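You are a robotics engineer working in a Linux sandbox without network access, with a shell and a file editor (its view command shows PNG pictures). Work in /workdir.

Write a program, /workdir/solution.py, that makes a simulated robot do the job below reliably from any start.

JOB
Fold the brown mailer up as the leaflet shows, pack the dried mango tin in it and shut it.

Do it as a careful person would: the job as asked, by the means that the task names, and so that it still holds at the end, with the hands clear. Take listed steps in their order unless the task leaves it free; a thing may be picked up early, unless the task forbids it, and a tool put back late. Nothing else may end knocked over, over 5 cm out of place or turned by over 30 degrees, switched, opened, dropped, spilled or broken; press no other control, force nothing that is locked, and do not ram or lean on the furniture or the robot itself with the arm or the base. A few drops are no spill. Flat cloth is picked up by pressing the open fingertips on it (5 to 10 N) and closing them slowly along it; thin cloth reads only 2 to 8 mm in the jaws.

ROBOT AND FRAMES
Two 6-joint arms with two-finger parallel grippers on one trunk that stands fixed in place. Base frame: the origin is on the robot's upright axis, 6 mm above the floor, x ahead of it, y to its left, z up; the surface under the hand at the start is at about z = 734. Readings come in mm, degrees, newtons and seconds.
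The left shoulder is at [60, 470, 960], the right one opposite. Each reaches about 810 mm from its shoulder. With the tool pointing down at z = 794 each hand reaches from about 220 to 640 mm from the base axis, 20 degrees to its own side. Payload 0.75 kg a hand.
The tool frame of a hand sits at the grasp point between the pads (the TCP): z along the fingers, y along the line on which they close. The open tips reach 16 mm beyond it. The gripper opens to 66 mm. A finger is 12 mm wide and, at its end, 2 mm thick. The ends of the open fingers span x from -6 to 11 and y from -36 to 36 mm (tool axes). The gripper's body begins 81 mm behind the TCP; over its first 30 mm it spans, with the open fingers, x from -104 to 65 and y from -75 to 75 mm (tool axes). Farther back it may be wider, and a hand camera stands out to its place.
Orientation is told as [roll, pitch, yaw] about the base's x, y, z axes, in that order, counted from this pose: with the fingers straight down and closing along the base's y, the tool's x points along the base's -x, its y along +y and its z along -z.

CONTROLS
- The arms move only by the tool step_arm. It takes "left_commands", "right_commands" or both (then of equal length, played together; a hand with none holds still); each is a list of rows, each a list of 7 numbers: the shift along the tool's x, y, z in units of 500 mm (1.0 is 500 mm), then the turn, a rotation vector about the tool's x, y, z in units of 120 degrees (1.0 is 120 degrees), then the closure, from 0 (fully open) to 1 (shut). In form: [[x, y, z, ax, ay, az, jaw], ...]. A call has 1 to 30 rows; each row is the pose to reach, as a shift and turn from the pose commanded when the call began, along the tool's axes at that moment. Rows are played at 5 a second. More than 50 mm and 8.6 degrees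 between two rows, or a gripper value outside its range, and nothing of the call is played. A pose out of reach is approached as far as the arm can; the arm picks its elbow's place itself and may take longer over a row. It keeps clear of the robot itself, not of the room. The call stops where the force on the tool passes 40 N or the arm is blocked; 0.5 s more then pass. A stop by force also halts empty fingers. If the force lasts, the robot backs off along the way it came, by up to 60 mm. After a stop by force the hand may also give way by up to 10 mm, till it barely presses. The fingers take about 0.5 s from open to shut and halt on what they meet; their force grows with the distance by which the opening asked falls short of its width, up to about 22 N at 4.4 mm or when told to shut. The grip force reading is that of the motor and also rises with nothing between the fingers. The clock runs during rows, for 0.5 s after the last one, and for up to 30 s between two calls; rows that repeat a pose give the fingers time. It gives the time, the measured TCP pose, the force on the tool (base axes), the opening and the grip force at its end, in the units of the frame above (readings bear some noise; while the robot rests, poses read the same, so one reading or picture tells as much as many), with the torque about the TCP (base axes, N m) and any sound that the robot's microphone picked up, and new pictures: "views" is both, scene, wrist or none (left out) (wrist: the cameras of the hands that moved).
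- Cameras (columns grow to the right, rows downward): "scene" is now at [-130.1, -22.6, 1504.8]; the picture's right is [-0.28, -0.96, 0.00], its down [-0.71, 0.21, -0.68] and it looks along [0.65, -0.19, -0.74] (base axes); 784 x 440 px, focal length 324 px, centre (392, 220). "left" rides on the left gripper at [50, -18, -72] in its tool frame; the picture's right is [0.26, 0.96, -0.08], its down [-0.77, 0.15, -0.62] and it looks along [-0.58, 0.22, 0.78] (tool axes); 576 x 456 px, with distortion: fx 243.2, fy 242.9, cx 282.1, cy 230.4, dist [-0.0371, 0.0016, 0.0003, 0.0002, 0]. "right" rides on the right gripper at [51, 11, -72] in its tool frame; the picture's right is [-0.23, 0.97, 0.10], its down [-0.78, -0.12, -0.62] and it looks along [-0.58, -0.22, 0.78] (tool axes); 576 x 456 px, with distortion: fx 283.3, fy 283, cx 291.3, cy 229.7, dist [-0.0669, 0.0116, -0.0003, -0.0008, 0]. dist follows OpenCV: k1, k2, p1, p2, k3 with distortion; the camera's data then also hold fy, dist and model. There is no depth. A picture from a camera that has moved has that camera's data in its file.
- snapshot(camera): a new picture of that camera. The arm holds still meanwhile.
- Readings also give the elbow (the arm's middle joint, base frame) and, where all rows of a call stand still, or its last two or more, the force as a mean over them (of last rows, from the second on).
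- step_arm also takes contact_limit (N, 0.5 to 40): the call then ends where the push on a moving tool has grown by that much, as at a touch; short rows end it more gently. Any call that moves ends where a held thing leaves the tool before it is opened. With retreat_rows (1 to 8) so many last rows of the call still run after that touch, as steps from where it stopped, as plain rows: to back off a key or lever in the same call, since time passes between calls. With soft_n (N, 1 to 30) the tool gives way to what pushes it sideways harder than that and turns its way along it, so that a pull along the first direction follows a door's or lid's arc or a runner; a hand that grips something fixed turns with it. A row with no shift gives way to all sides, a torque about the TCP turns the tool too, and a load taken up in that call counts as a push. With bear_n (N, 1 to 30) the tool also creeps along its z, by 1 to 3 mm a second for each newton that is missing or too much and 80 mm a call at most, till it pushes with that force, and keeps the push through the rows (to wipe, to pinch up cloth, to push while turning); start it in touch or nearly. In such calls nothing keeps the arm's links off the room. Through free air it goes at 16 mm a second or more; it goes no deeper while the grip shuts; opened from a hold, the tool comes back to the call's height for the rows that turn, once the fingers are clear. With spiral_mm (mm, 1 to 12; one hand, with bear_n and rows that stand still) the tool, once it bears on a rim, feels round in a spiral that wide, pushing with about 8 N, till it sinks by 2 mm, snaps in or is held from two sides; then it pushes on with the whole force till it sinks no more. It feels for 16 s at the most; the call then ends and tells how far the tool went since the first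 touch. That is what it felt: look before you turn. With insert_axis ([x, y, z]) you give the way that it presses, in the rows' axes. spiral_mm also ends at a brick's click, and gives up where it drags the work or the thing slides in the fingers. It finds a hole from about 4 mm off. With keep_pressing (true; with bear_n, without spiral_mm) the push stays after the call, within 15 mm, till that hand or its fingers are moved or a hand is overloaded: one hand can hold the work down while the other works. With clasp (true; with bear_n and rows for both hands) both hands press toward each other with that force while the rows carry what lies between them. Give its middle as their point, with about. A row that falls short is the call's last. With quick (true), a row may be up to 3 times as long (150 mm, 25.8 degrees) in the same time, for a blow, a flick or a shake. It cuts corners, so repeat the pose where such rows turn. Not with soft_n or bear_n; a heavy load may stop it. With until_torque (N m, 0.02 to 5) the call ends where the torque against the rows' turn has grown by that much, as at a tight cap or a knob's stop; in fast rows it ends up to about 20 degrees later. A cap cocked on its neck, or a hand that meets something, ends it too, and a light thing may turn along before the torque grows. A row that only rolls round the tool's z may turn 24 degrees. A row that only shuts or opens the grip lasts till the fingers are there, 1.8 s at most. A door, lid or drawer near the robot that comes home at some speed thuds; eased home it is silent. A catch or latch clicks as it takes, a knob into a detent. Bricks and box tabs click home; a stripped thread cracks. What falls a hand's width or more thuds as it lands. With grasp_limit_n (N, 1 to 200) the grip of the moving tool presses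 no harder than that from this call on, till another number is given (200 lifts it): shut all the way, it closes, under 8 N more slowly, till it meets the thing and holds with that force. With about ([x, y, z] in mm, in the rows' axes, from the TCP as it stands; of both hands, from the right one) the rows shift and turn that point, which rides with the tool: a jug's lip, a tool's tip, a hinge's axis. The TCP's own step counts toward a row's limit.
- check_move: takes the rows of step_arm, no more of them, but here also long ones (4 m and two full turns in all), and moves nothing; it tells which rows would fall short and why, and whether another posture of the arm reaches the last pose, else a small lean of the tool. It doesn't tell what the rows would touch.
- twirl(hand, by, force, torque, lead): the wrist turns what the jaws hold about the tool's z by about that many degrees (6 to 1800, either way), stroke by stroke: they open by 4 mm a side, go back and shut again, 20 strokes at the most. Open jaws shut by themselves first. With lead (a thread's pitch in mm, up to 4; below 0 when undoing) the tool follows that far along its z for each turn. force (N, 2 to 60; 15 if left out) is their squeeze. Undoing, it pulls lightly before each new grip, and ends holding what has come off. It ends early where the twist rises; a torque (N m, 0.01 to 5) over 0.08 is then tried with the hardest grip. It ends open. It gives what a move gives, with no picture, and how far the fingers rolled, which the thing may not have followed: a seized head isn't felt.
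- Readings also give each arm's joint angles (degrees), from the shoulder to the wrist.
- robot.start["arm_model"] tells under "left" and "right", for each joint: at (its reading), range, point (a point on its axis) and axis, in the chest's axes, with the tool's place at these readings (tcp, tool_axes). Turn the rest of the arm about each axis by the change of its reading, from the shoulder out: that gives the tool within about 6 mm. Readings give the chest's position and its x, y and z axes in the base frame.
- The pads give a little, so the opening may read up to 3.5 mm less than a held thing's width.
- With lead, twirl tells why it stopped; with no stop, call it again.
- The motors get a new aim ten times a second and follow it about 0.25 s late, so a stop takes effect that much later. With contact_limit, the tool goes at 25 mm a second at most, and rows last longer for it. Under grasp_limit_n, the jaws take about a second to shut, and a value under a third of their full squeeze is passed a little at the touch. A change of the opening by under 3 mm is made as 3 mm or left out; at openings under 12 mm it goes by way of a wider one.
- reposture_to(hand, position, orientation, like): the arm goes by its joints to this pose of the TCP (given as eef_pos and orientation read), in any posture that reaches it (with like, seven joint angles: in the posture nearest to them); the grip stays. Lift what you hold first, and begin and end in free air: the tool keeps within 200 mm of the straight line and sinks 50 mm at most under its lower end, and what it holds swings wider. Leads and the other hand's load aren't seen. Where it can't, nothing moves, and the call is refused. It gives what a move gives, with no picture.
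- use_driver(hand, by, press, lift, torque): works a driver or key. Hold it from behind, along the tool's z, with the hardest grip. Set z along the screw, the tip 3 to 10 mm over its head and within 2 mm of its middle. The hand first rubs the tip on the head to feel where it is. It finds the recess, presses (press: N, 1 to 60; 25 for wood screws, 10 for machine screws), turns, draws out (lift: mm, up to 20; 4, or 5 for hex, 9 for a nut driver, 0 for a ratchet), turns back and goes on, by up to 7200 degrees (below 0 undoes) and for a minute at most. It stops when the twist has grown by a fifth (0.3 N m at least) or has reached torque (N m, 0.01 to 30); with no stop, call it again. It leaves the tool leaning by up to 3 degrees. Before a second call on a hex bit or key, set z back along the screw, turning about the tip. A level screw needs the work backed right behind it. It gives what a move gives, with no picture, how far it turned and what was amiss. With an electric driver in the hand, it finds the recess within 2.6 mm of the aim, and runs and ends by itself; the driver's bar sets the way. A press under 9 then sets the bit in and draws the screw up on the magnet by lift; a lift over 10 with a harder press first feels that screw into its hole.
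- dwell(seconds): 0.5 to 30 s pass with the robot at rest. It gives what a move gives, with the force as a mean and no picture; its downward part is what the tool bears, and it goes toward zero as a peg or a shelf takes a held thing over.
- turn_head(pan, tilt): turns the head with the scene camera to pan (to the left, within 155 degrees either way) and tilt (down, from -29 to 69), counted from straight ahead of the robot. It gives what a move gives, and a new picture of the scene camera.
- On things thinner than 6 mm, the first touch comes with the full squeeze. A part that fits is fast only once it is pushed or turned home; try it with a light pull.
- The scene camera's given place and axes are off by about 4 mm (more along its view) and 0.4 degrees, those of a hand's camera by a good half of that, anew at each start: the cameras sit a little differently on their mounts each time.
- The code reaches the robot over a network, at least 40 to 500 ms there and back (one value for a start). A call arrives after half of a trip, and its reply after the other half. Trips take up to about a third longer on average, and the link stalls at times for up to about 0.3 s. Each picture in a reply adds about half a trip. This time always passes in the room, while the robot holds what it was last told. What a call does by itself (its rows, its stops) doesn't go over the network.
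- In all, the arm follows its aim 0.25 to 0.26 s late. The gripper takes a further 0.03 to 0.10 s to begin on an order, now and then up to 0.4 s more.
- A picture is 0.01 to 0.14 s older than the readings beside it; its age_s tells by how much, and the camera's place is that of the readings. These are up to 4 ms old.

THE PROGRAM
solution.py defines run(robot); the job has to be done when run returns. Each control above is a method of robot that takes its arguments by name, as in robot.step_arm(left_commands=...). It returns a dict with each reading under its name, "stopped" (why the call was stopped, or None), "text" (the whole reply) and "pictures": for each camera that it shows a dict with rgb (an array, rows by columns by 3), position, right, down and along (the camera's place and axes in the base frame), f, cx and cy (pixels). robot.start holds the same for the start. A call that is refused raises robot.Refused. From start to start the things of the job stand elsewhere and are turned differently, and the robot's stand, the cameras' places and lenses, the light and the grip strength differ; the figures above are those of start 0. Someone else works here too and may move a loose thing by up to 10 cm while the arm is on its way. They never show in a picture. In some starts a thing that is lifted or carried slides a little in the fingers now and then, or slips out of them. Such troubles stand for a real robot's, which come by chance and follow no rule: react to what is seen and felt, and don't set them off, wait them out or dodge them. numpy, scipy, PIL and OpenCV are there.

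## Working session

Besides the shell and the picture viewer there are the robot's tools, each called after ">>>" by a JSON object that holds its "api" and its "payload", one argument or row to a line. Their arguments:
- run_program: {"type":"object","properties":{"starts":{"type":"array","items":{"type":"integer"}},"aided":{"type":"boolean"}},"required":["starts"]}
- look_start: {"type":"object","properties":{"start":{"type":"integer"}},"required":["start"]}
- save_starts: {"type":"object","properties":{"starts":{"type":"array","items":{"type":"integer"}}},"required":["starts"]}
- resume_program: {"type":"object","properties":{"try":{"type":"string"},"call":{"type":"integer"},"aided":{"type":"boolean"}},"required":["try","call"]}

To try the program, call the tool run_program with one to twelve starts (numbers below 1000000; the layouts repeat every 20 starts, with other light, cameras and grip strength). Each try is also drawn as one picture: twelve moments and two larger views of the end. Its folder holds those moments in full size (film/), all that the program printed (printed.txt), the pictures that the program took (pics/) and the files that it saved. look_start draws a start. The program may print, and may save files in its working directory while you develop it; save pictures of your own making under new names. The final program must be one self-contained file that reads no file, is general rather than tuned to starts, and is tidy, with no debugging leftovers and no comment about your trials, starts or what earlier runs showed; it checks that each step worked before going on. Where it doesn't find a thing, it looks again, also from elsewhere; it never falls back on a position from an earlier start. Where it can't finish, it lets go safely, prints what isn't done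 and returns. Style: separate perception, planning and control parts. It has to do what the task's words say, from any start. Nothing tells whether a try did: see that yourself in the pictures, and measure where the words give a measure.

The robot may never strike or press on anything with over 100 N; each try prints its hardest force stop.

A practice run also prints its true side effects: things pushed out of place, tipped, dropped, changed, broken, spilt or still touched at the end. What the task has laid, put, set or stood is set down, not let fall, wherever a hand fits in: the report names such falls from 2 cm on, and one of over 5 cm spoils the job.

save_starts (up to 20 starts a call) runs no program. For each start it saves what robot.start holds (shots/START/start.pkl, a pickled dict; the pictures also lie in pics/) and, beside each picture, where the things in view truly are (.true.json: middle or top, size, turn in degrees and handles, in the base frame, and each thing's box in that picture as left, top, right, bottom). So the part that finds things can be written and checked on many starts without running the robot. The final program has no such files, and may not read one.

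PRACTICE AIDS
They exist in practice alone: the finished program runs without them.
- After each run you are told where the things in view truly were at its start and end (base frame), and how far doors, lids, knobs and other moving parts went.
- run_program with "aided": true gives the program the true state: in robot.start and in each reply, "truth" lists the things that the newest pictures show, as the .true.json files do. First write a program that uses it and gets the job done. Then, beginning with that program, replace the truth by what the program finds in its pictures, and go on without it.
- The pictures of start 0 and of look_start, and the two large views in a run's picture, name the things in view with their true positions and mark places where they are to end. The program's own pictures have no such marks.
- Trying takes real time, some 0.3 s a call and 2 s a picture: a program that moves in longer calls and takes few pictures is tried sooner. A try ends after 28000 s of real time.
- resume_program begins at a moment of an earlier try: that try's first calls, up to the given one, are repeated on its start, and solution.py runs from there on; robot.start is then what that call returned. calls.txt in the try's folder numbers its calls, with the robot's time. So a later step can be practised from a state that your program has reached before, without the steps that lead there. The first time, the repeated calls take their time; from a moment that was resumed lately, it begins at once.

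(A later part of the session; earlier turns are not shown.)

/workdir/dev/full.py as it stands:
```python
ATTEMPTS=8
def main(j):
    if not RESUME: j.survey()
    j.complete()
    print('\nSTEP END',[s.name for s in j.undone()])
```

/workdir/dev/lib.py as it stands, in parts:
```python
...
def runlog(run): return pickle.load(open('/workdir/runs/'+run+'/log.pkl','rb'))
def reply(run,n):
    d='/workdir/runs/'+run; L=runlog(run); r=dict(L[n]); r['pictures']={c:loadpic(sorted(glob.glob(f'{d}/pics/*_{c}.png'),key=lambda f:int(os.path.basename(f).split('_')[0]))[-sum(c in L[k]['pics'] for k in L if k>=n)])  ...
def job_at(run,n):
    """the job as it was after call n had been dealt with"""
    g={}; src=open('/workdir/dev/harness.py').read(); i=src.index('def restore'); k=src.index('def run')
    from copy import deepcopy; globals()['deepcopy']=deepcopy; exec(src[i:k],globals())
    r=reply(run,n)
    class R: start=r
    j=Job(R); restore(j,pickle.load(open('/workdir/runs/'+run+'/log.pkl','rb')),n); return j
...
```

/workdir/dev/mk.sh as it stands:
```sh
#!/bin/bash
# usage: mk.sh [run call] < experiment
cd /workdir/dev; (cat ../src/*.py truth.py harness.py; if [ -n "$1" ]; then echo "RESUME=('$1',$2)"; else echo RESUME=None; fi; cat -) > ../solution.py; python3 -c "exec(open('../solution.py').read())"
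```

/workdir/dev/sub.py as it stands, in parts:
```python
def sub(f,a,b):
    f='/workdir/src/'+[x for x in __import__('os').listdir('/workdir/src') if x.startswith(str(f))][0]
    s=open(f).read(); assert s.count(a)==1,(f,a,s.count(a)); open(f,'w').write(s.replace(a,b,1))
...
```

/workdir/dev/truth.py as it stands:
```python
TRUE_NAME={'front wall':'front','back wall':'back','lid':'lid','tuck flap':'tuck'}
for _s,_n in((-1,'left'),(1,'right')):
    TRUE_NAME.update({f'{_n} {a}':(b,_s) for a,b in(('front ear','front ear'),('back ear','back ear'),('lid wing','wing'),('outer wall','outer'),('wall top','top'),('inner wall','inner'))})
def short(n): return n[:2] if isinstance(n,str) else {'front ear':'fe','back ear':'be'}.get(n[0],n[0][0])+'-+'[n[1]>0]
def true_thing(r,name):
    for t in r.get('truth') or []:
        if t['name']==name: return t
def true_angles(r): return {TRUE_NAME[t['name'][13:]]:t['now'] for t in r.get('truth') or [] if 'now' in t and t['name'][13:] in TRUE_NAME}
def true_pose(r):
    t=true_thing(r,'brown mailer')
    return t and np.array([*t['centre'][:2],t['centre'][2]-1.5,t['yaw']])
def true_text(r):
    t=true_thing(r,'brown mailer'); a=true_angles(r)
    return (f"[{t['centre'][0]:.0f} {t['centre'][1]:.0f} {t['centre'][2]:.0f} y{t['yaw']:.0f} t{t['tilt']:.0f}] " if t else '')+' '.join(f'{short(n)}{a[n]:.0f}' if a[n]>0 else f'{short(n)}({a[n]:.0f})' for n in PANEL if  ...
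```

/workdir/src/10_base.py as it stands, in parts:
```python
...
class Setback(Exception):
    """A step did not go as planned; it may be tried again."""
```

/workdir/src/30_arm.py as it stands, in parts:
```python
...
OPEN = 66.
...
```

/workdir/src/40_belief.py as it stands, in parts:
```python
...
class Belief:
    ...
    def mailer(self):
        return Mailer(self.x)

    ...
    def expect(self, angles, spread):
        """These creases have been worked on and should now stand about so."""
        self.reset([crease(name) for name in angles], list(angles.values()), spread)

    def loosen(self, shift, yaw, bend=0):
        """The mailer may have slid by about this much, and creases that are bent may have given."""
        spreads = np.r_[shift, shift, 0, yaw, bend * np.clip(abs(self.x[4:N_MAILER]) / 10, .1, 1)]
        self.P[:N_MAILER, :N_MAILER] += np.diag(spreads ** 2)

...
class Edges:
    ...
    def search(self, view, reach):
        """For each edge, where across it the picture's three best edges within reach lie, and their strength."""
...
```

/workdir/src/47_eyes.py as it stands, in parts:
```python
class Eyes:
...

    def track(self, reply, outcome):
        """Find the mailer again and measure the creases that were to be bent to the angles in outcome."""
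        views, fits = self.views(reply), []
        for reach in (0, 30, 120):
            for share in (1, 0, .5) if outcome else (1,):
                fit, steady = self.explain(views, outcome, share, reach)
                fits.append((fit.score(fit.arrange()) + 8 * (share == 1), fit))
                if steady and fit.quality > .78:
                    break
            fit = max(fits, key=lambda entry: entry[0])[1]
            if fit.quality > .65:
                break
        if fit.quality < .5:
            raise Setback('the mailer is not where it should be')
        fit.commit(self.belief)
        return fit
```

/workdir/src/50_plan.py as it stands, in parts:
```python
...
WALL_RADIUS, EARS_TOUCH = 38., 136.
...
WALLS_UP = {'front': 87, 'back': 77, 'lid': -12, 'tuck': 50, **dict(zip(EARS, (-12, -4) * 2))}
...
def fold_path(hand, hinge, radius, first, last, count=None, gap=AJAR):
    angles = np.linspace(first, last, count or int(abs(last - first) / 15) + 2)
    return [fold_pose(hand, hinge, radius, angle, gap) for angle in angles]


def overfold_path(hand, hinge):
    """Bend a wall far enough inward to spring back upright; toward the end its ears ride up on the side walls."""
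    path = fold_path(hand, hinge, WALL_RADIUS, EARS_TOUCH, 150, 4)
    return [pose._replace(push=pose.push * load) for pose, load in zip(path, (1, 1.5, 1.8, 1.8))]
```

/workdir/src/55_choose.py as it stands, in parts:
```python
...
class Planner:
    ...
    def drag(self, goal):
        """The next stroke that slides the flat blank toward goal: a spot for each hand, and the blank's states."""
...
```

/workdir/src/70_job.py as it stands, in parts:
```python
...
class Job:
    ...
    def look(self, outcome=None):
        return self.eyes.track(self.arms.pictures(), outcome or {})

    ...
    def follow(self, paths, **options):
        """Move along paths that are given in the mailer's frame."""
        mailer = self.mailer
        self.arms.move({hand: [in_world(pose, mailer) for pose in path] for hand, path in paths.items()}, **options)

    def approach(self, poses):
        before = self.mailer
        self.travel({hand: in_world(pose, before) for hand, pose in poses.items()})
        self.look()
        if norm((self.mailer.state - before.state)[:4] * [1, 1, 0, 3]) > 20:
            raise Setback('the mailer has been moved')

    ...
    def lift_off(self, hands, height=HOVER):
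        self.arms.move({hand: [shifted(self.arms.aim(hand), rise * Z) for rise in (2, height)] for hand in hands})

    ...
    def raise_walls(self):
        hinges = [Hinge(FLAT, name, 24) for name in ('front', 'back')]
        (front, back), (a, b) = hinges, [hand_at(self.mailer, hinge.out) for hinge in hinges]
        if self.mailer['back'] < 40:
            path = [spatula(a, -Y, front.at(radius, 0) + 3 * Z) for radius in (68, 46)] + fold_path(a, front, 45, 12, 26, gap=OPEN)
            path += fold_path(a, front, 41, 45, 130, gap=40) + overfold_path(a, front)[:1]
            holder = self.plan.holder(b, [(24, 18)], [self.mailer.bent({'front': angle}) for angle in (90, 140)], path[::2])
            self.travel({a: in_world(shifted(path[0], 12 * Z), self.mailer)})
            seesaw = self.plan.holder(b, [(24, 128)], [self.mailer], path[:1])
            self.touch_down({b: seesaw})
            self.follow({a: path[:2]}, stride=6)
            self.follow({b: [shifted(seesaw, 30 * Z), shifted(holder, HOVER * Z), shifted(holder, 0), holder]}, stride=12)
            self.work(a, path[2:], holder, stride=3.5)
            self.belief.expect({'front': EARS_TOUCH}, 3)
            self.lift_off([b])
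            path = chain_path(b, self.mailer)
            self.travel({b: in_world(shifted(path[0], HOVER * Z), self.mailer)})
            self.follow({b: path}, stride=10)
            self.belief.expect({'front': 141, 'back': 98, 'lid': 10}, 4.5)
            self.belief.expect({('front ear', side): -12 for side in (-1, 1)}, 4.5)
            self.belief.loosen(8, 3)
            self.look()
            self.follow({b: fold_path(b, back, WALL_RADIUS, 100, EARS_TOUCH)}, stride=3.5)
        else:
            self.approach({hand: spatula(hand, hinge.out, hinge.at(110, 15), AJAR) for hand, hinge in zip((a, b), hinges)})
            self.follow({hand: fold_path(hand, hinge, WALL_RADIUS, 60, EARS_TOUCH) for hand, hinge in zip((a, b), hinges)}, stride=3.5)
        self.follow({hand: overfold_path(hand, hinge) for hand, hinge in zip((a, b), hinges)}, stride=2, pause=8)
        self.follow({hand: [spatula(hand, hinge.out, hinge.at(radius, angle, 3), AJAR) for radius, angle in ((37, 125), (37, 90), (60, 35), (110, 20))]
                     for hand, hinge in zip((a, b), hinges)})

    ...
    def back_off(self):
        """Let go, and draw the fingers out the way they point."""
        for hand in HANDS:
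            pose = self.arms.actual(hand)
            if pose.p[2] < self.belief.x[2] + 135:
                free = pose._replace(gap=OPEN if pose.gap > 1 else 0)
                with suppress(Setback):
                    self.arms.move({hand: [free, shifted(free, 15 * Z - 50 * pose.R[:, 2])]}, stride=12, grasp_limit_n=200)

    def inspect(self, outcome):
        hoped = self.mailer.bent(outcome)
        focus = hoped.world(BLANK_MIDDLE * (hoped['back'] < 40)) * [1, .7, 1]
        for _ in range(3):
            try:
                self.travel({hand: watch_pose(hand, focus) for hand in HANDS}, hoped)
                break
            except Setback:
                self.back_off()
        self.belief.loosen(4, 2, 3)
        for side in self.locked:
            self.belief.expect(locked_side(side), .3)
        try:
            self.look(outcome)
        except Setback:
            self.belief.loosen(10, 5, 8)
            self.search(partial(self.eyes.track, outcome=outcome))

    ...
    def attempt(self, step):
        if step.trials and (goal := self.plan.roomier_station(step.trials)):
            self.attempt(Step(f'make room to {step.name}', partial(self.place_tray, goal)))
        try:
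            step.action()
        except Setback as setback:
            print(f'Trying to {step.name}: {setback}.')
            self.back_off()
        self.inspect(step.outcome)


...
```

```bash
cd /workdir && cat > dev/tintrace.py <<'E'
exec(open('/workdir/dev/lib.py').read())
L=runlog(sys.argv[1]); last=None
for n in range(int(sys.argv[2]),int(sys.argv[3])+1):
    r=L[n]; t=[x for x in r.get('truth',[]) if 'tin' in x['name']]
    b=r['state'][0]['tin'] if 'state' in r else None
    print(n,r.get('call',('',))[0],t and (t[0]['centre'],t[0]['yaw'],t[0]['tilt']),b if b is None else b.round())
E
python3 dev/tintrace.py 116_start133 2 9; cat runs/115_start126/printed.txt | grep -n "moved" -B6 -A8 | cut -c1-120
```

```text
2 turn_head ([464.0, -266.0, 749.0], 21.0, 0) None
3 step_arm ([464.0, -266.0, 749.0], 21.0, 0) [ 468. -266.   22.]
4 step_arm ([480.0, -250.0, 749.0], 22.0, 0) [ 468. -266.   22.]
5 step_arm ([516.0, -213.0, 749.0], 21.0, 0) [ 519. -211.   22.]
6 step_arm ([516.0, -213.0, 749.0], 21.0, 0) [ 519. -211.   22.]
7 step_arm ([516.0, -213.0, 749.0], 21.0, 0) [ 519. -211.   22.]
8 step_arm ([516.0, -213.0, 749.0], 21.0, 0) [ 519. -211.   22.]
9 step_arm ([516.0, -213.0, 749.0], 21.0, 0) [ 519. -211.   22.]
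89-  => [334 -1 740 y-88 t0] li(-14) tu52 fe-90 be-90 w-83 o-90 t-92 i-88 fe+90 be+90 w+85 o+90 t+93 i+86 
90-STEP #229 762s pack the tin
91-STEP #229 762s make room to pack the tin
92-#231 774s look q0.75 [333 0 737 y-87] fr90 ba90 li(-16) tu53 fe-90 be-90 w-83 o-90 t-90 i-90 fe+90 be+90 w+85 o+90 t+
93-#236 786s look q0.79 [384 0 737 y-90] fr90 ba90 li(-15) tu53 fe-90 be-90 w-83 o-90 t-90 i-90 fe+90 be+90 w+85 o+90 t+
94-  => [385 -1 740 y-90 t0] tu52 fe-90 be-90 w-83 o-90 t-92 i-88 fe+90 be+90 w+85 o+90 t+93 i+86 
95:Trying to pack the tin: the tin has been moved.
96-#241 802s look q0.77 [384 0 737 y-90] fr90 ba90 li(-15) tu53 fe-90 be-90 w-83 o-90 t-90 i-90 fe+90 be+90 w+85 o+90 t+
97-  => [385 -1 740 y-90 t0] tu52 fe-90 be-90 w-83 o-90 t-92 i-88 fe+90 be+90 w+85 o+90 t+93 i+86 
98-STEP #241 802s pack the tin
99-#250 827s look q0.74 [384 0 737 y-90] fr90 ba90 li(-15) tu53 fe-90 be-90 w-83 o-90 t-90 i-90 fe+90 be+90 w+86 o+90 t+
100-#255 842s look q0.79 [389 3 737 y-93] fr90 ba90 li(-16) tu53 fe-90 be-90 w-82 o-90 t-90 i-90 fe+90 be+90 w+86 o+90 t
101-  => [390 2 740 y-92 t0] li(-14) tu52 fe-90 be-90 w-83 o-90 t-92 i-88 be+90 w+85 o+90 t+93 i+86 
102-STEP #255 842s find the tin
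103-#258 847s look q0.78 [389 3 737 y-92] fr90 ba90 li(-16) tu54 fe-90 be-90 w-82 o-90 t-90 i-90 fe+90 be+90 w+86 o+90 t
```

```bash
cd /workdir && cat dev/sub.py; python3 - <<'E'
exec(open('/workdir/dev/sub.py').read())
sub('70',"""for radius in (68, 46)] + fold_path(a, front, 45, 12, 26, gap=OPEN)""","""for radius in (70, 38)] + fold_path(a, front, 38, 12, 26, gap=OPEN)""")
sub('70',"""            self.belief.expect({'front': EARS_TOUCH}, 3)
            self.lift_off([b])
""","""            self.look({'front': EARS_TOUCH})
            if self.mailer['front'] < 100:
                raise Setback('the front wall does not follow the finger')
            self.lift_off([b])
""")
sub('70',"""        self.follow({hand: overfold_path(hand, hinge) for hand, hinge in zip((a, b), hinges)}, stride=2, pause=8)
""","""        with suppress(Setback):
            self.follow({hand: overfold_path(hand, hinge) for hand, hinge in zip((a, b), hinges)}, stride=2, pause=8)
""")
sub('70',"""    def inspect(self, outcome):
""","""    def inspect(self, before, outcome):
""")
sub('70',"""            self.belief.loosen(10, 5, 8)
            self.search(partial(self.eyes.track, outcome=outcome))""","""            self.belief.expect({name: before[name] for name in outcome}, 6)
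            self.belief.loosen(10, 5, 8)
            self.search(partial(self.eyes.track, outcome=outcome, reaches=(30, 120, 270)))""")
sub('70',"""        try:
            step.action()
""","""        before = self.mailer
        try:
            step.action()
""")
sub('70',"self.inspect(step.outcome)","self.inspect(before, step.outcome)")
sub('47',"def track(self, reply, outcome):","def track(self, reply, outcome, reaches=(0, 30, 120)):")
sub('47',"for reach in (0, 30, 120):","for reach in reaches:")
E
grep -n "class Mailer" -A16 src/20_mailer.py
python3 - <<'E'
exec(open('/workdir/dev/lib.py').read())
run='116_start137'
before=job_at(run,75).mailer
for n,sh in ((96,0),(96,150),(99,0)):
    j=job_at(run,93); j.belief.x[1]+=sh
    j.belief.expect({name: before[name] for name in WALLS_UP}, 6); j.belief.loosen(10,5,8)
    t=time.time()
    try:
        f=j.eyes.track(reply(run,n),WALLS_UP,(30,120,270)); print(f.quality,j.mailer.state.round(),time.time()-t)
    except Setback as e: print(e,time.time()-t)
E
```

```text
def sub(f,a,b):
    f='/workdir/src/'+[x for x in __import__('os').listdir('/workdir/src') if x.startswith(str(f))][0]
    s=open(f).read(); assert s.count(a)==1,(f,a,s.count(a)); open(f,'w').write(s.replace(a,b,1))
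def redef(f,head,new):
    """replace the def/class that starts with head (incl. its indentation)"""
    import re
    f='/workdir/src/'+[x for x in __import__('os').listdir('/workdir/src') if x.startswith(str(f))][0]
    L=open(f).read().split('\n'); I=[i for i,l in enumerate(L) if l.startswith(head)]; assert len(I)==1,(head,I); i=I[0]
    ind=len(head)-len(head.lstrip()); j=i+1
    while j<len(L) and (not L[j].strip() or len(L[j])-len(L[j].lstrip())>ind): j+=1
    while not L[j-1].strip(): j-=1
    if not new:
        while j<len(L) and not L[j].strip(): j+=1
    open(f,'w').write('\n'.join(L[:i]+(new.strip('\n').split('\n') if new else [])+L[j:]))
101:class Mailer:
102-    """The mailer in one state: x, y, table height, yaw, then the angles of all creases."""
103-
104-    def __init__(self, state):
105-        self.state = state = np.array(state[:N_MAILER], float)
106-        self.origin, self.yaw, self.place = state[:3], state[3], state[[0, 1, 3]]
107-        bends = turn(AXES * state[3:, None])
108-        self.R, self.t = np.empty_like(bends), np.empty_like(PIVOTS)
109-        self.R[0], self.t[0] = about(Z, self.yaw), self.origin
110-        for k, panel in enumerate(PANELS[1:], 1):
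111-            self.R[k] = self.R[panel.parent] @ bends[k]
112-            self.t[k] = self.t[panel.parent] + (self.R[panel.parent] - self.R[k]) @ panel.pivot
113-        self.axes = self.R[0]
114-
115-    def __getitem__(self, name):
116-        return self.state[crease(name)]
117-
0.8557312252964426 [284. -88. 743. -22.   0.   3.  11.  68.   0.   0.  -1.  -0.  -0.  -0.   2.   0.   1.   0.  -0.  -0.] 13.123400926589966
0.8571428571428571 [284. -88. 743. -22.   1.   3.  11.  68.   0.   0.  -1.  -0.  -0.  -0.   2.   0.   1.   1.  -0.  -0.] 20.604779958724976
0.833729216152019 [284. -89. 743. -22.   1.   4.  10.  69.   0.   0.  -1.  -0.  -0.  -0.   3.   0.   1.   1.   0.  -0.] 16.514710426330566
```

```bash
cd /workdir && grep -A3 "lay the blank" runs/116_start139/printed.txt | cut -c1-100 | grep -v "^#.*look.*XX" | head -24; python3 - <<'E'
exec(open('/workdir/dev/lib.py').read())
j=job_at('116_start139',16); print(j.crosswise.place)
for n in (16,24,32,40,48):
    j=job_at('116_start139',n); sp,st=j.plan.drag(j.crosswise); print(n,j.mailer.place.round(),{h:s[:2] for h,s in sp.items()},st[-1].place.round())
E
dev/mk.sh < dev/full.py
```

```text
STEP #16 44s lay the blank straight
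#18 50s look q0.71 [385 19 751 y-120]  | [380 24 751 y-120 t0] 
#24 63s look q0.81 [412 -69 751 y-64]  | [407 -64 751 y-64 t0] 
  => [407 -64 751 y-64 t0]  
STEP #24 63s lay the blank straight
#26 69s look q0.75 [412 -69 751 y-64]  | [407 -64 751 y-64 t0] 
#32 82s look q0.89 [456 -108 751 y-19]  | [452 -103 751 y-19 t0] 
  => [452 -103 751 y-19 t0]  
STEP #32 82s lay the blank straight
#34 88s look q0.89 [456 -107 751 y-19]  | [452 -103 751 y-19 t0] 
#40 101s look q0.86 [449 -106 751 y-11]  | [447 -102 751 y-10 t0] 
  => [447 -102 751 y-10 t0]  
STEP #40 101s lay the blank straight
#42 107s look q0.89 [449 -106 750 y-11]  | [447 -102 751 y-10 t0] 
#48 120s look q0.84 [438 -109 750 y-4]  | [436 -106 751 y-4 t0] 
  => [436 -106 751 y-4 t0]  
STEP #48 120s lay the blank straight
#50 126s look q0.90 [438 -109 750 y-4]  | [436 -106 751 y-4 t0] 
#56 139s look q0.83 [437 -106 750 y-2]  | [436 -103 751 y-2 t0] 
  => [436 -103 751 y-2 t0]  
[ 435. -105.    0.]
16 [ 385.   19. -120.] {'left': array([-112.,   81.]), 'right': array([112.,  81.])} [415. -81. -55.]
24 [412. -69. -64.] {'left': array([-112.,   81.]), 'right': array([  0., -84.])} [ 460. -105.    0.]
32 [ 456. -108.  -19.] {'left': array([-112.,   81.]), 'right': array([  0., -84.])} [ 435. -105.    0.]
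40 [ 449. -106.  -11.] {'left': array([-112.,   81.]), 'right': array([  0., -84.])} [ 435. -105.    0.]
48 [ 438. -109.   -4.] {'left': array([-112.,   81.]), 'right': array([  0., -84.])} [ 435. -105.    0.]
```

>>> {"api": "run_program", "payload": {
  "starts": [140,141,142,143,144,145,146,147,148,149,157,137],
  "aided": true
}}

```text
start 140: the program ran to its end; ended at 833 s after 271 calls; force stops 0; side effects: none; picture: runs/117_start140/film.png
truly, at the start (base frame, mm): brown mailer middle [366.0, 130.0, 748.0], turned 48.0 degrees; dried mango tin middle [428.0, -286.0, 763.0], turned -156.0 degrees; brown mailer inside top [363.0, 133.0, 749.0], turned 48.0 degrees; brown mailer right inner wall middle [484.0, 261.0, 748.0], turned to 0.0 degrees (shut 90.0, open 0.0); brown mailer right wall top middle [464.0, 240.0, 748.0], turned to 0.0 degrees (shut 90.0, open 0.0); brown mailer right outer wall middle [444.0, 217.0, 748.0], turned to -0.0 degrees (shut 90.0, open 0.0); brown mailer right back ear middle [380.0, 268.0, 748.0], turned to 0.0 degrees (shut 90.0, open 0.0); brown mailer right front ear middle [501.0, 159.0, 748.0], turned to -0.0 degrees (shut 90.0, open 0.0); brown mailer right lid wing middle [308.0, 314.0, 748.0], turned to 0.0 degrees (shut 90.0, open 0.0); brown mailer left front ear middle [351.0, -8.0, 748.0], turned to -0.0 degrees (shut 90.0, open 0.0); brown mailer back wall middle [304.0, 185.0, 748.0], turned to -0.0 degrees (shut 90.0, open 0.0); brown mailer left inner wall middle [247.0, -2.0, 748.0], turned to 0.0 degrees (shut 90.0, open 0.0); brown mailer left wall top middle [267.0, 20.0, 748.0], turned to 0.0 degrees (shut 90.0, open 0.0); brown mailer front wall middle [427.0, 75.0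, 748.0], turned to 0.0 degrees (shut 90.0, open 0.0); brown mailer lid middle [243.0, 240.0, 748.0], turned to -0.0 degrees (shut 90.0, open 0.0); brown mailer left outer wall middle [287.0, 42.0, 748.0], turned to -0.0 degrees (shut 90.0, open 0.0)
truly, at the end (base frame, mm): brown mailer left wall top middle [413.0, 96.0, 801.0], turned to 91.9 degrees (shut 90.0, open 0.0); brown mailer right wall top middle [409.0, -79.0, 801.0], turned to 92.8 degrees (shut 90.0, open 0.0); brown mailer left outer wall middle [413.0, 99.0, 775.0], turned to 89.5 degrees (shut 90.0, open 0.0); brown mailer right outer wall middle [409.0, -83.0, 775.0], turned to 89.5 degrees (shut 90.0, open 0.0); brown mailer left lid wing middle [413.0, 88.0, 779.0], turned to 88.8 degrees (shut 90.0, open 0.0); brown mailer left inner wall middle [413.0, 92.0, 775.0], turned to 87.4 degrees (shut 90.0, open 0.0); brown mailer right lid wing middle [410.0, -71.0, 779.0], turned to 88.8 degrees (shut 90.0, open 0.0); brown mailer right inner wall middle [409.0, -75.0, 774.0], turned to 86.5 degrees (shut 90.0, open 0.0); brown mailer lid middle [412.0, 8.0, 798.0], turned to 91.3 degrees (shut 90.0, open 0.0); brown mailer front wall middle [354.0, 10.0, 774.0], turned to 89.3 degrees (shut 90.0, open 0.0); brown mailer tuck flap middle [357.0, 9.0, 773.0], turned to 88.2 degrees (shut 90.0, open 0.0); brown mailer back wall middle [467.0, 7.0, 774.0], turned to 91.1 degrees (shut 90.0, open 0.0); leaflet middle [709.0, 13.0, 879.0], turned -95.0 degrees
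truly, parts that move: brown mailer right inner wall turns from 90 (shut) to 0 (open) degrees: 0 at the start, 0 to 100.5 on the way, 86.5 at the end; brown mailer right wall top turns from 90 (shut) to 0 (open) degrees: 0 at the start, 0 to 94.1 on the way, 92.8 at the end; brown mailer right outer wall turns from 90 (shut) to 0 (open) degrees: -0 at the start, -0 to 90.5 on the way, 89.5 at the end; brown mailer right back ear turns from 90 (shut) to 0 (open) degrees: 0 at the start, -23.2 to 169.6 on the way, 89.5 at the end; brown mailer right front ear turns from 90 (shut) to 0 (open) degrees: -0 at the start, -29.8 to 170.2 on the way, 89.5 at the end; brown mailer right lid wing turns from 90 (shut) to 0 (open) degrees: 0 at the start, 0 to 167.6 on the way, 88.8 at the end; brown mailer left front ear turns from 90 (shut) to 0 (open) degrees: -0 at the start, -29.8 to 169.7 on the way, 89.5 at the end; brown mailer back wall turns from 90 (shut) to 0 (open) degrees: -0 at the start, -0 to 146.8 on the way, 91.1 at the end

start 141: the program ran to its end; ended at 897 s after 263 calls; force stops 0; side effects: none; picture: runs/117_start141/film.png
truly, at the start (base frame, mm): brown mailer middle [432.0, 305.0, 751.0], turned 150.0 degrees; dried mango tin middle [296.0, -53.0, 766.0], turned -97.0 degrees; brown mailer inside top [430.0, 302.0, 752.0], turned 150.0 degrees; brown mailer tuck flap middle [312.0, 95.0, 751.0], turned to -0.0 degrees (shut 90.0, open 0.0); brown mailer lid middle [350.0, 162.0, 751.0], turned to -0.0 degrees (shut 90.0, open 0.0); brown mailer left lid wing middle [436.0, 113.0, 751.0], turned to 0.0 degrees (shut 90.0, open 0.0); brown mailer right lid wing middle [264.0, 210.0, 751.0], turned to 0.0 degrees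 (shut 90.0, open 0.0); brown mailer right inner wall middle [278.0, 393.0, 751.0], turned to -0.0 degrees (shut 90.0, open 0.0); brown mailer right wall top middle [304.0, 378.0, 751.0], turned to -0.0 degrees (shut 90.0, open 0.0); brown mailer right front ear middle [375.0, 432.0, 751.0], turned to -0.0 degrees (shut 90.0, open 0.0); brown mailer right outer wall middle [330.0, 364.0, 751.0], turned to -0.0 degrees (shut 90.0, open 0.0); brown mailer back wall middle [391.0, 233.0, 751.0], turned to -0.0 degrees (shut 90.0, open 0.0); brown mailer right back ear middle [294.0, 290.0, 751.0], turned to 0.0 degrees (shut 90.0, open 0.0); brown mailer front wall middle [473.0, 377.0, 751.0], turned to 0.0 degrees (shut 90.0, open 0.0); brown mailer left back ear middle [489.0, 179.0, 751.0], turned to 0.0 degrees (shut 90.0, open 0.0); brown mailer left outer wall middle [534.0, 247.0, 751.0], turned to -0.0 degrees (shut 90.0, open 0.0)
truly, at the end (base frame, mm): brown mailer right wall top middle [403.0, -86.0, 803.0], turned to 92.7 degrees (shut 90.0, open 0.0); brown mailer left wall top middle [401.0, 90.0, 804.0], turned to 91.1 degrees (shut 90.0, open 0.0); brown mailer right outer wall middle [403.0, -89.0, 777.0], turned to 89.5 degrees (shut 90.0, open 0.0); brown mailer left outer wall middle [401.0, 93.0, 777.0], turned to 89.5 degrees (shut 90.0, open 0.0); brown mailer right lid wing middle [403.0, -78.0, 782.0], turned to 88.8 degrees (shut 90.0, open 0.0); brown mailer right inner wall middle [403.0, -82.0, 777.0], turned to 86.5 degrees (shut 90.0, open 0.0); brown mailer left lid wing middle [401.0, 82.0, 782.0], turned to 88.8 degrees (shut 90.0, open 0.0); brown mailer left inner wall middle [401.0, 86.0, 777.0], turned to 88.1 degrees (shut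 90.0, open 0.0); brown mailer lid middle [403.0, 2.0, 801.0], turned to 91.1 degrees (shut 90.0, open 0.0); brown mailer front wall middle [345.0, 1.0, 777.0], turned to 89.2 degrees (shut 90.0, open 0.0); brown mailer tuck flap middle [348.0, 1.0, 776.0], turned to 88.4 degrees (shut 90.0, open 0.0); brown mailer back wall middle [458.0, 3.0, 777.0], turned to 91.3 degrees (shut 90.0, open 0.0); leaflet middle [730.0, 64.0, 882.0], turned -116.0 degrees
truly, parts that move: brown mailer tuck flap turns from 90 (shut) to 0 (open) degrees: -0 at the start, -0 to 133.1 on the way, 88.4 at the end; brown mailer lid turns from 90 (shut) to 0 (open) degrees: -0 at the start, -29.5 to 91.1 on the way, 91.1 at the end; brown mailer left lid wing turns from 90 (shut) to 0 (open) degrees: 0 at the start, 0 to 171.1 on the way, 88.8 at the end; brown mailer right lid wing turns from 90 (shut) to 0 (open) degrees: 0 at the start, 0 to 169.8 on the way, 88.8 at the end; brown mailer right inner wall turns from 90 (shut) to 0 (open) degrees: -0 at the start, -0 to 106.6 on the way, 86.5 at the end; brown mailer right wall top turns from 90 (shut) to 0 (open) degrees: -0 at the start, -0 to 94.1 on the way, 92.7 at the end; brown mailer right front ear turns from 90 (shut) to 0 (open) degrees: -0 at the start, -29 to 172 on the way, 89.5 at the end; brown mailer right outer wall turns from 90 (shut) to 0 (open) degrees: -0 at the start, -0 to 90.5 on the way, 89.5 at the end

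start 142: the program ran to its end; ended at 1149 s after 308 calls; force stops 1, the hardest at 40 N; side effects: none; picture: runs/117_start142/film.png
truly, at the start (base frame, mm): brown mailer middle [327.0, 132.0, 737.0], turned -92.0 degrees; dried mango tin middle [304.0, -140.0, 752.0], turned 36.0 degrees; brown mailer inside top [331.0, 131.0, 738.0], turned -92.0 degrees; brown mailer right inner wall middle [320.0, -45.0, 737.0], turned to 0.0 degrees (shut 90.0, open 0.0); brown mailer right wall top middle [321.0, -16.0, 737.0], turned to 0.0 degrees (shut 90.0, open 0.0); brown mailer right outer wall middle [322.0, 14.0, 737.0], turned to -0.0 degrees (shut 90.0, open 0.0); brown mailer left outer wall middle [331.0, 249.0, 737.0], turned to -0.0 degrees (shut 90.0, open 0.0); brown mailer left wall top middle [332.0, 279.0, 737.0], turned to 0.0 degrees (shut 90.0, open 0.0); brown mailer left back ear middle [412.0, 241.0, 737.0], turned to 0.0 degrees (shut 90.0, open 0.0); brown mailer right back ear middle [404.0, 16.0, 737.0], turned to 0.0 degrees (shut 90.0, open 0.0); brown mailer left inner wall middle [333.0, 308.0, 737.0], turned to 0.0 degrees (shut 90.0, open 0.0); brown mailer right front ear middle [241.0, 22.0, 737.0], turned to -0.0 degrees (shut 90.0, open 0.0); brown mailer left front ear middle [249.0, 247.0, 737.0], turned to -0.0 degrees (shut 90.0, open 0.0); brown mailer back wall middle [410.0, 129.0, 737.0], turned to -0.0 degrees (shut 90.0, open 0.0); brown mailer front wall middle [244.0, 135.0, 737.0], turned to 0.0 degrees (shut 90.0, open 0.0); brown mailer left lid wing middle [496.0, 224.0, 737.0], turned to 0.0 degrees (shut 90.0, open 0.0)
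truly, at the end (base frame, mm): brown mailer middle [361.0, -24.0, 737.0], turned -82.0 degrees; dried mango tin middle [352.0, -424.0, 752.0], turned 14.0 degrees; brown mailer inside top [365.0, -24.0, 738.0], turned -82.0 degrees; brown mailer left lid wing middle [444.0, 88.0, 837.0], turned to 0.1 degrees (shut 90.0, open 0.0); brown mailer left wall top middle [343.0, 98.0, 782.0], turned to 30.4 degrees (shut 90.0, open 0.0); brown mailer left inner wall middle [346.0, 75.0, 797.0], turned to 71.2 degrees (shut 90.0, open 0.0); brown mailer right front ear middle [339.0, -118.0, 765.0], turned to 85.9 degrees (shut 90.0, open 0.0); brown mailer right lid wing middle [473.0, -108.0, 837.0], turned to 0.3 degrees (shut 90.0, open 0.0); brown mailer right inner wall middle [387.0, -199.0, 737.0], turned to 0.0 degrees (shut 90.0, open 0.0); brown mailer right wall top middle [383.0, -170.0, 737.0], turned to -0.0 degrees (shut 90.0, open 0.0); brown mailer left outer wall middle [345.0, 82.0, 758.0], turned to 52.2 degrees (shut 90.0, open 0.0); brown mailer right back ear middle [414.0, -105.0, 768.0], turned to 89.1 degrees (shut 90.0, open 0.0); brown mailer left back ear middle [388.0, 70.0, 768.0], turned to 85.4 degrees (shut 90.0, open 0.0); brown mailer right outer wall middle [378.0, -141.0, 737.0], turned to 0.3 degrees (shut 90.0, open 0.0); brown mailer left front ear middle [314.0, 57.0, 765.0], turned to 89.4 degrees (shut 90.0, open 0.0); brown mailer tuck flap middle [465.0, -9.0, 898.0], turned to 81.2 degrees (shut 90.0, open 0.0)
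truly, parts that move: brown mailer right inner wall turns from 90 (shut) to 0 (open) degrees: 0 at the start, 0 to 0 on the way, 0 at the end; brown mailer right wall top turns from 90 (shut) to 0 (open) degrees: 0 at the start, 0 to 0 on the way, -0 at the end; brown mailer right outer wall turns from 90 (shut) to 0 (open) degrees: -0 at the start, -0 to 2.1 on the way, 0.3 at the end; brown mailer left outer wall turns from 90 (shut) to 0 (open) degrees: -0 at the start, -0 to 90.6 on the way, 52.2 at the end; brown mailer left wall top turns from 90 (shut) to 0 (open) degrees: 0 at the start, 0 to 71.6 on the way, 30.4 at the end; brown mailer left back ear turns from 90 (shut) to 0 (open) degrees: 0 at the start, -8.1 to 165.8 on the way, 85.4 at the end; brown mailer right back ear turns from 90 (shut) to 0 (open) degrees: 0 at the start, -8.1 to 172 on the way, 89.1 at the end; brown mailer left inner wall turns from 90 (shut) to 0 (open) degrees: 0 at the start, 0 to 123.9 on the way, 71.2 at the end

start 143: the program ran to its end; ended at 826 s after 256 calls; force stops 0; side effects: none; picture: runs/117_start143/film.png
truly, at the start (base frame, mm): brown mailer middle [368.0, 124.0, 747.0], turned 42.0 degrees; dried mango tin middle [508.0, -125.0, 762.0], turned -83.0 degrees; brown mailer inside top [365.0, 127.0, 748.0], turned 42.0 degrees; brown mailer back wall middle [313.0, 187.0, 747.0], turned to -0.0 degrees (shut 90.0, open 0.0); brown mailer right back ear middle [398.0, 260.0, 747.0], turned to 0.0 degrees (shut 90.0, open 0.0); brown mailer right outer wall middle [456.0, 202.0, 747.0], turned to -0.0 degrees (shut 90.0, open 0.0); brown mailer right wall top middle [478.0, 222.0, 747.0], turned to 0.0 degrees (shut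 90.0, open 0.0); brown mailer lid middle [259.0, 247.0, 747.0], turned to -0.0 degrees (shut 90.0, open 0.0); brown mailer right lid wing middle [332.0, 314.0, 747.0], turned to 0.0 degrees (shut 90.0, open 0.0); brown mailer front wall middle [423.0, 62.0, 747.0], turned to 0.0 degrees (shut 90.0, open 0.0); brown mailer right inner wall middle [500.0, 241.0, 747.0], turned to 0.0 degrees (shut 90.0, open 0.0); brown mailer left front ear middle [338.0, -11.0, 747.0], turned to -0.0 degrees (shut 90.0, open 0.0); brown mailer right front ear middle [506.0, 137.0, 747.0], turned to -0.0 degrees (shut 90.0, open 0.0); brown mailer left back ear middle [230.0, 111.0, 747.0], turned to 0.0 degrees (shut 90.0, open 0.0); brown mailer left outer wall middle [280.0, 46.0, 747.0], turned to -0.0 degrees (shut 90.0, open 0.0); brown mailer left wall top middle [258.0, 27.0, 747.0], turned to 0.0 degrees (shut 90.0, open 0.0)
truly, at the end (base frame, mm): brown mailer left wall top middle [381.0, 87.0, 800.0], turned to 91.3 degrees (shut 90.0, open 0.0); brown mailer right wall top middle [389.0, -88.0, 800.0], turned to 92.8 degrees (shut 90.0, open 0.0); brown mailer left outer wall middle [381.0, 91.0, 774.0], turned to 89.5 degrees (shut 90.0, open 0.0); brown mailer right outer wall middle [389.0, -91.0, 774.0], turned to 89.5 degrees (shut 90.0, open 0.0); brown mailer left lid wing middle [381.0, 80.0, 778.0], turned to 88.8 degrees (shut 90.0, open 0.0); brown mailer left inner wall middle [381.0, 84.0, 774.0], turned to 87.9 degrees (shut 90.0, open 0.0); brown mailer right lid wing middle [389.0, -80.0, 778.0], turned to 88.8 degrees (shut 90.0, open 0.0); brown mailer right inner wall middle [389.0, -84.0, 774.0], turned to 86.5 degrees (shut 90.0, open 0.0); brown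 mailer lid middle [385.0, 0.0, 798.0], turned to 91.0 degrees (shut 90.0, open 0.0); brown mailer front wall middle [328.0, -3.0, 773.0], turned to 89.1 degrees (shut 90.0, open 0.0); brown mailer tuck flap middle [331.0, -3.0, 772.0], turned to 88.5 degrees (shut 90.0, open 0.0); brown mailer back wall middle [441.0, 2.0, 774.0], turned to 91.4 degrees (shut 90.0, open 0.0); leaflet middle [748.0, 141.0, 878.0], turned -76.0 degrees
truly, parts that move: brown mailer back wall turns from 90 (shut) to 0 (open) degrees: -0 at the start, -0 to 146.3 on the way, 91.4 at the end; brown mailer right back ear turns from 90 (shut) to 0 (open) degrees: 0 at the start, -22.2 to 167.6 on the way, 89.5 at the end; brown mailer right outer wall turns from 90 (shut) to 0 (open) degrees: -0 at the start, -0 to 90.5 on the way, 89.5 at the end; brown mailer right wall top turns from 90 (shut) to 0 (open) degrees: 0 at the start, 0 to 94 on the way, 92.8 at the end; brown mailer lid turns from 90 (shut) to 0 (open) degrees: -0 at the start, -32.6 to 91.1 on the way, 91 at the end; brown mailer right lid wing turns from 90 (shut) to 0 (open) degrees: 0 at the start, 0 to 164.8 on the way, 88.8 at the end; brown mailer front wall turns from 90 (shut) to 0 (open) degrees: 0 at the start, 0 to 149.8 on the way, 89.1 at the end; brown mailer right inner wall turns from 90 (shut) to 0 (open) degrees: 0 at the start, 0 to 108.7 on the way, 86.5 at the end

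start 144: the program ran to its end; ended at 947 s after 270 calls; force stops 0; side effects: none; picture: runs/117_start144/film.png
truly, at the start (base frame, mm): brown mailer middle [394.0, -13.0, 751.0], turned -46.0 degrees; dried mango tin middle [306.0, -250.0, 766.0], turned 32.0 degrees; brown mailer inside top [396.0, -11.0, 752.0], turned -46.0 degrees; brown mailer left outer wall middle [311.0, 71.0, 751.0], turned to -0.0 degrees (shut 90.0, open 0.0); brown mailer left wall top middle [291.0, 92.0, 751.0], turned to 0.0 degrees (shut 90.0, open 0.0); brown mailer left back ear middle [374.0, 124.0, 751.0], turned to 0.0 degrees (shut 90.0, open 0.0); brown mailer left front ear middle [257.0, 10.0, 751.0], turned to -0.0 degrees (shut 90.0, open 0.0); brown mailer left inner wall middle [270.0, 113.0, 751.0], turned to 0.0 degrees (shut 90.0, open 0.0); brown mailer back wall middle [453.0, 45.0, 751.0], turned to -0.0 degrees (shut 90.0, open 0.0); brown mailer front wall middle [334.0, -71.0, 751.0], turned to 0.0 degrees (shut 90.0, open 0.0); brown mailer left lid wing middle [443.0, 173.0, 751.0], turned to 0.0 degrees (shut 90.0, open 0.0); brown mailer lid middle [511.0, 102.0, 751.0], turned to -0.0 degrees (shut 90.0, open 0.0); brown mailer right outer wall middle [476.0, -97.0, 751.0], turned to -0.0 degrees (shut 90.0, open 0.0); brown mailer right back ear middle [530.0, -36.0, 751.0], turned to 0.0 degrees (shut 90.0, open 0.0); brown mailer right front ear middle [414.0, -151.0, 751.0], turned to -0.0 degrees (shut 90.0, open 0.0); brown mailer right wall top middle [497.0, -119.0, 751.0], turned to 0.0 degrees (shut 90.0, open 0.0)
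truly, at the end (base frame, mm): brown mailer right wall top middle [403.0, -77.0, 804.0], turned to 92.9 degrees (shut 90.0, open 0.0); brown mailer left wall top middle [409.0, 98.0, 804.0], turned to 91.6 degrees (shut 90.0, open 0.0); brown mailer right outer wall middle [403.0, -81.0, 777.0], turned to 89.5 degrees (shut 90.0, open 0.0); brown mailer right lid wing middle [404.0, -70.0, 782.0], turned to 88.8 degrees (shut 90.0, open 0.0); brown mailer right inner wall middle [403.0, -74.0, 777.0], turned to 86.3 degrees (shut 90.0, open 0.0); brown mailer left outer wall middle [409.0, 101.0, 777.0], turned to 89.5 degrees (shut 90.0, open 0.0); brown mailer left lid wing middle [409.0, 90.0, 782.0], turned to 88.8 degrees (shut 90.0, open 0.0); brown mailer left inner wall middle [409.0, 94.0, 777.0], turned to 87.6 degrees (shut 90.0, open 0.0); brown mailer lid middle [407.0, 10.0, 801.0], turned to 91.5 degrees (shut 90.0, open 0.0); brown mailer front wall middle [349.0, 12.0, 777.0], turned to 89.3 degrees (shut 90.0, open 0.0); brown mailer tuck flap middle [352.0, 12.0, 776.0], turned to 88.0 degrees (shut 90.0, open 0.0); brown mailer back wall middle [462.0, 9.0, 777.0], turned to 90.9 degrees (shut 90.0, open 0.0)
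truly, parts that move: brown mailer left outer wall turns from 90 (shut) to 0 (open) degrees: -0 at the start, -0 to 90.5 on the way, 89.5 at the end; brown mailer left wall top turns from 90 (shut) to 0 (open) degrees: 0 at the start, 0 to 94.2 on the way, 91.6 at the end; brown mailer left back ear turns from 90 (shut) to 0 (open) degrees: 0 at the start, -24.6 to 165.5 on the way, 89.5 at the end; brown mailer left front ear turns from 90 (shut) to 0 (open) degrees: -0 at the start, -28.5 to 172 on the way, 89.5 at the end; brown mailer left inner wall turns from 90 (shut) to 0 (open) degrees: 0 at the start, 0 to 107.4 on the way, 87.6 at the end; brown mailer back wall turns from 90 (shut) to 0 (open) degrees: -0 at the start, -0 to 147.4 on the way, 90.9 at the end; brown mailer front wall turns from 90 (shut) to 0 (open) degrees: 0 at the start, 0 to 149.1 on the way, 89.3 at the end; brown mailer left lid wing turns from 90 (shut) to 0 (open) degrees: 0 at the start, -0.2 to 159.8 on the way, 88.8 at the end

start 145: the program ran to its end; ended at 1143 s after 301 calls; force stops 0; side effects: none; picture: runs/117_start145/film.png
truly, at the start (base frame, mm): brown mailer middle [377.0, 143.0, 747.0], turned -20.0 degrees; dried mango tin middle [458.0, -100.0, 762.0], turned -47.0 degrees; brown mailer inside top [378.0, 147.0, 748.0], turned -20.0 degrees; brown mailer back wall middle [405.0, 221.0, 747.0], turned to -0.0 degrees (shut 90.0, open 0.0); brown mailer lid middle [432.0, 298.0, 747.0], turned to -0.0 degrees (shut 90.0, open 0.0); brown mailer left back ear middle [299.0, 257.0, 747.0], turned to 0.0 degrees (shut 90.0, open 0.0); brown mailer left lid wing middle [340.0, 332.0, 747.0], turned to 0.0 degrees (shut 90.0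, open 0.0); brown mailer tuck flap middle [458.0, 371.0, 747.0], turned to -0.0 degrees (shut 90.0, open 0.0); brown mailer right lid wing middle [526.0, 266.0, 747.0], turned to 0.0 degrees (shut 90.0, open 0.0); brown mailer right back ear middle [510.0, 182.0, 747.0], turned to 0.0 degrees (shut 90.0, open 0.0); brown mailer left outer wall middle [266.0, 182.0, 747.0], turned to -0.0 degrees (shut 90.0, open 0.0); brown mailer left wall top middle [238.0, 192.0, 747.0], turned to -0.0 degrees (shut 90.0, open 0.0); brown mailer right outer wall middle [488.0, 103.0, 747.0], turned to -0.0 degrees (shut 90.0, open 0.0); brown mailer left inner wall middle [211.0, 202.0, 747.0], turned to -0.0 degrees (shut 90.0, open 0.0); brown mailer front wall middle [349.0, 65.0, 747.0], turned to 0.0 degrees (shut 90.0, open 0.0); brown mailer right wall top middle [516.0, 93.0, 747.0], turned to 0.0 degrees (shut 90.0, open 0.0)
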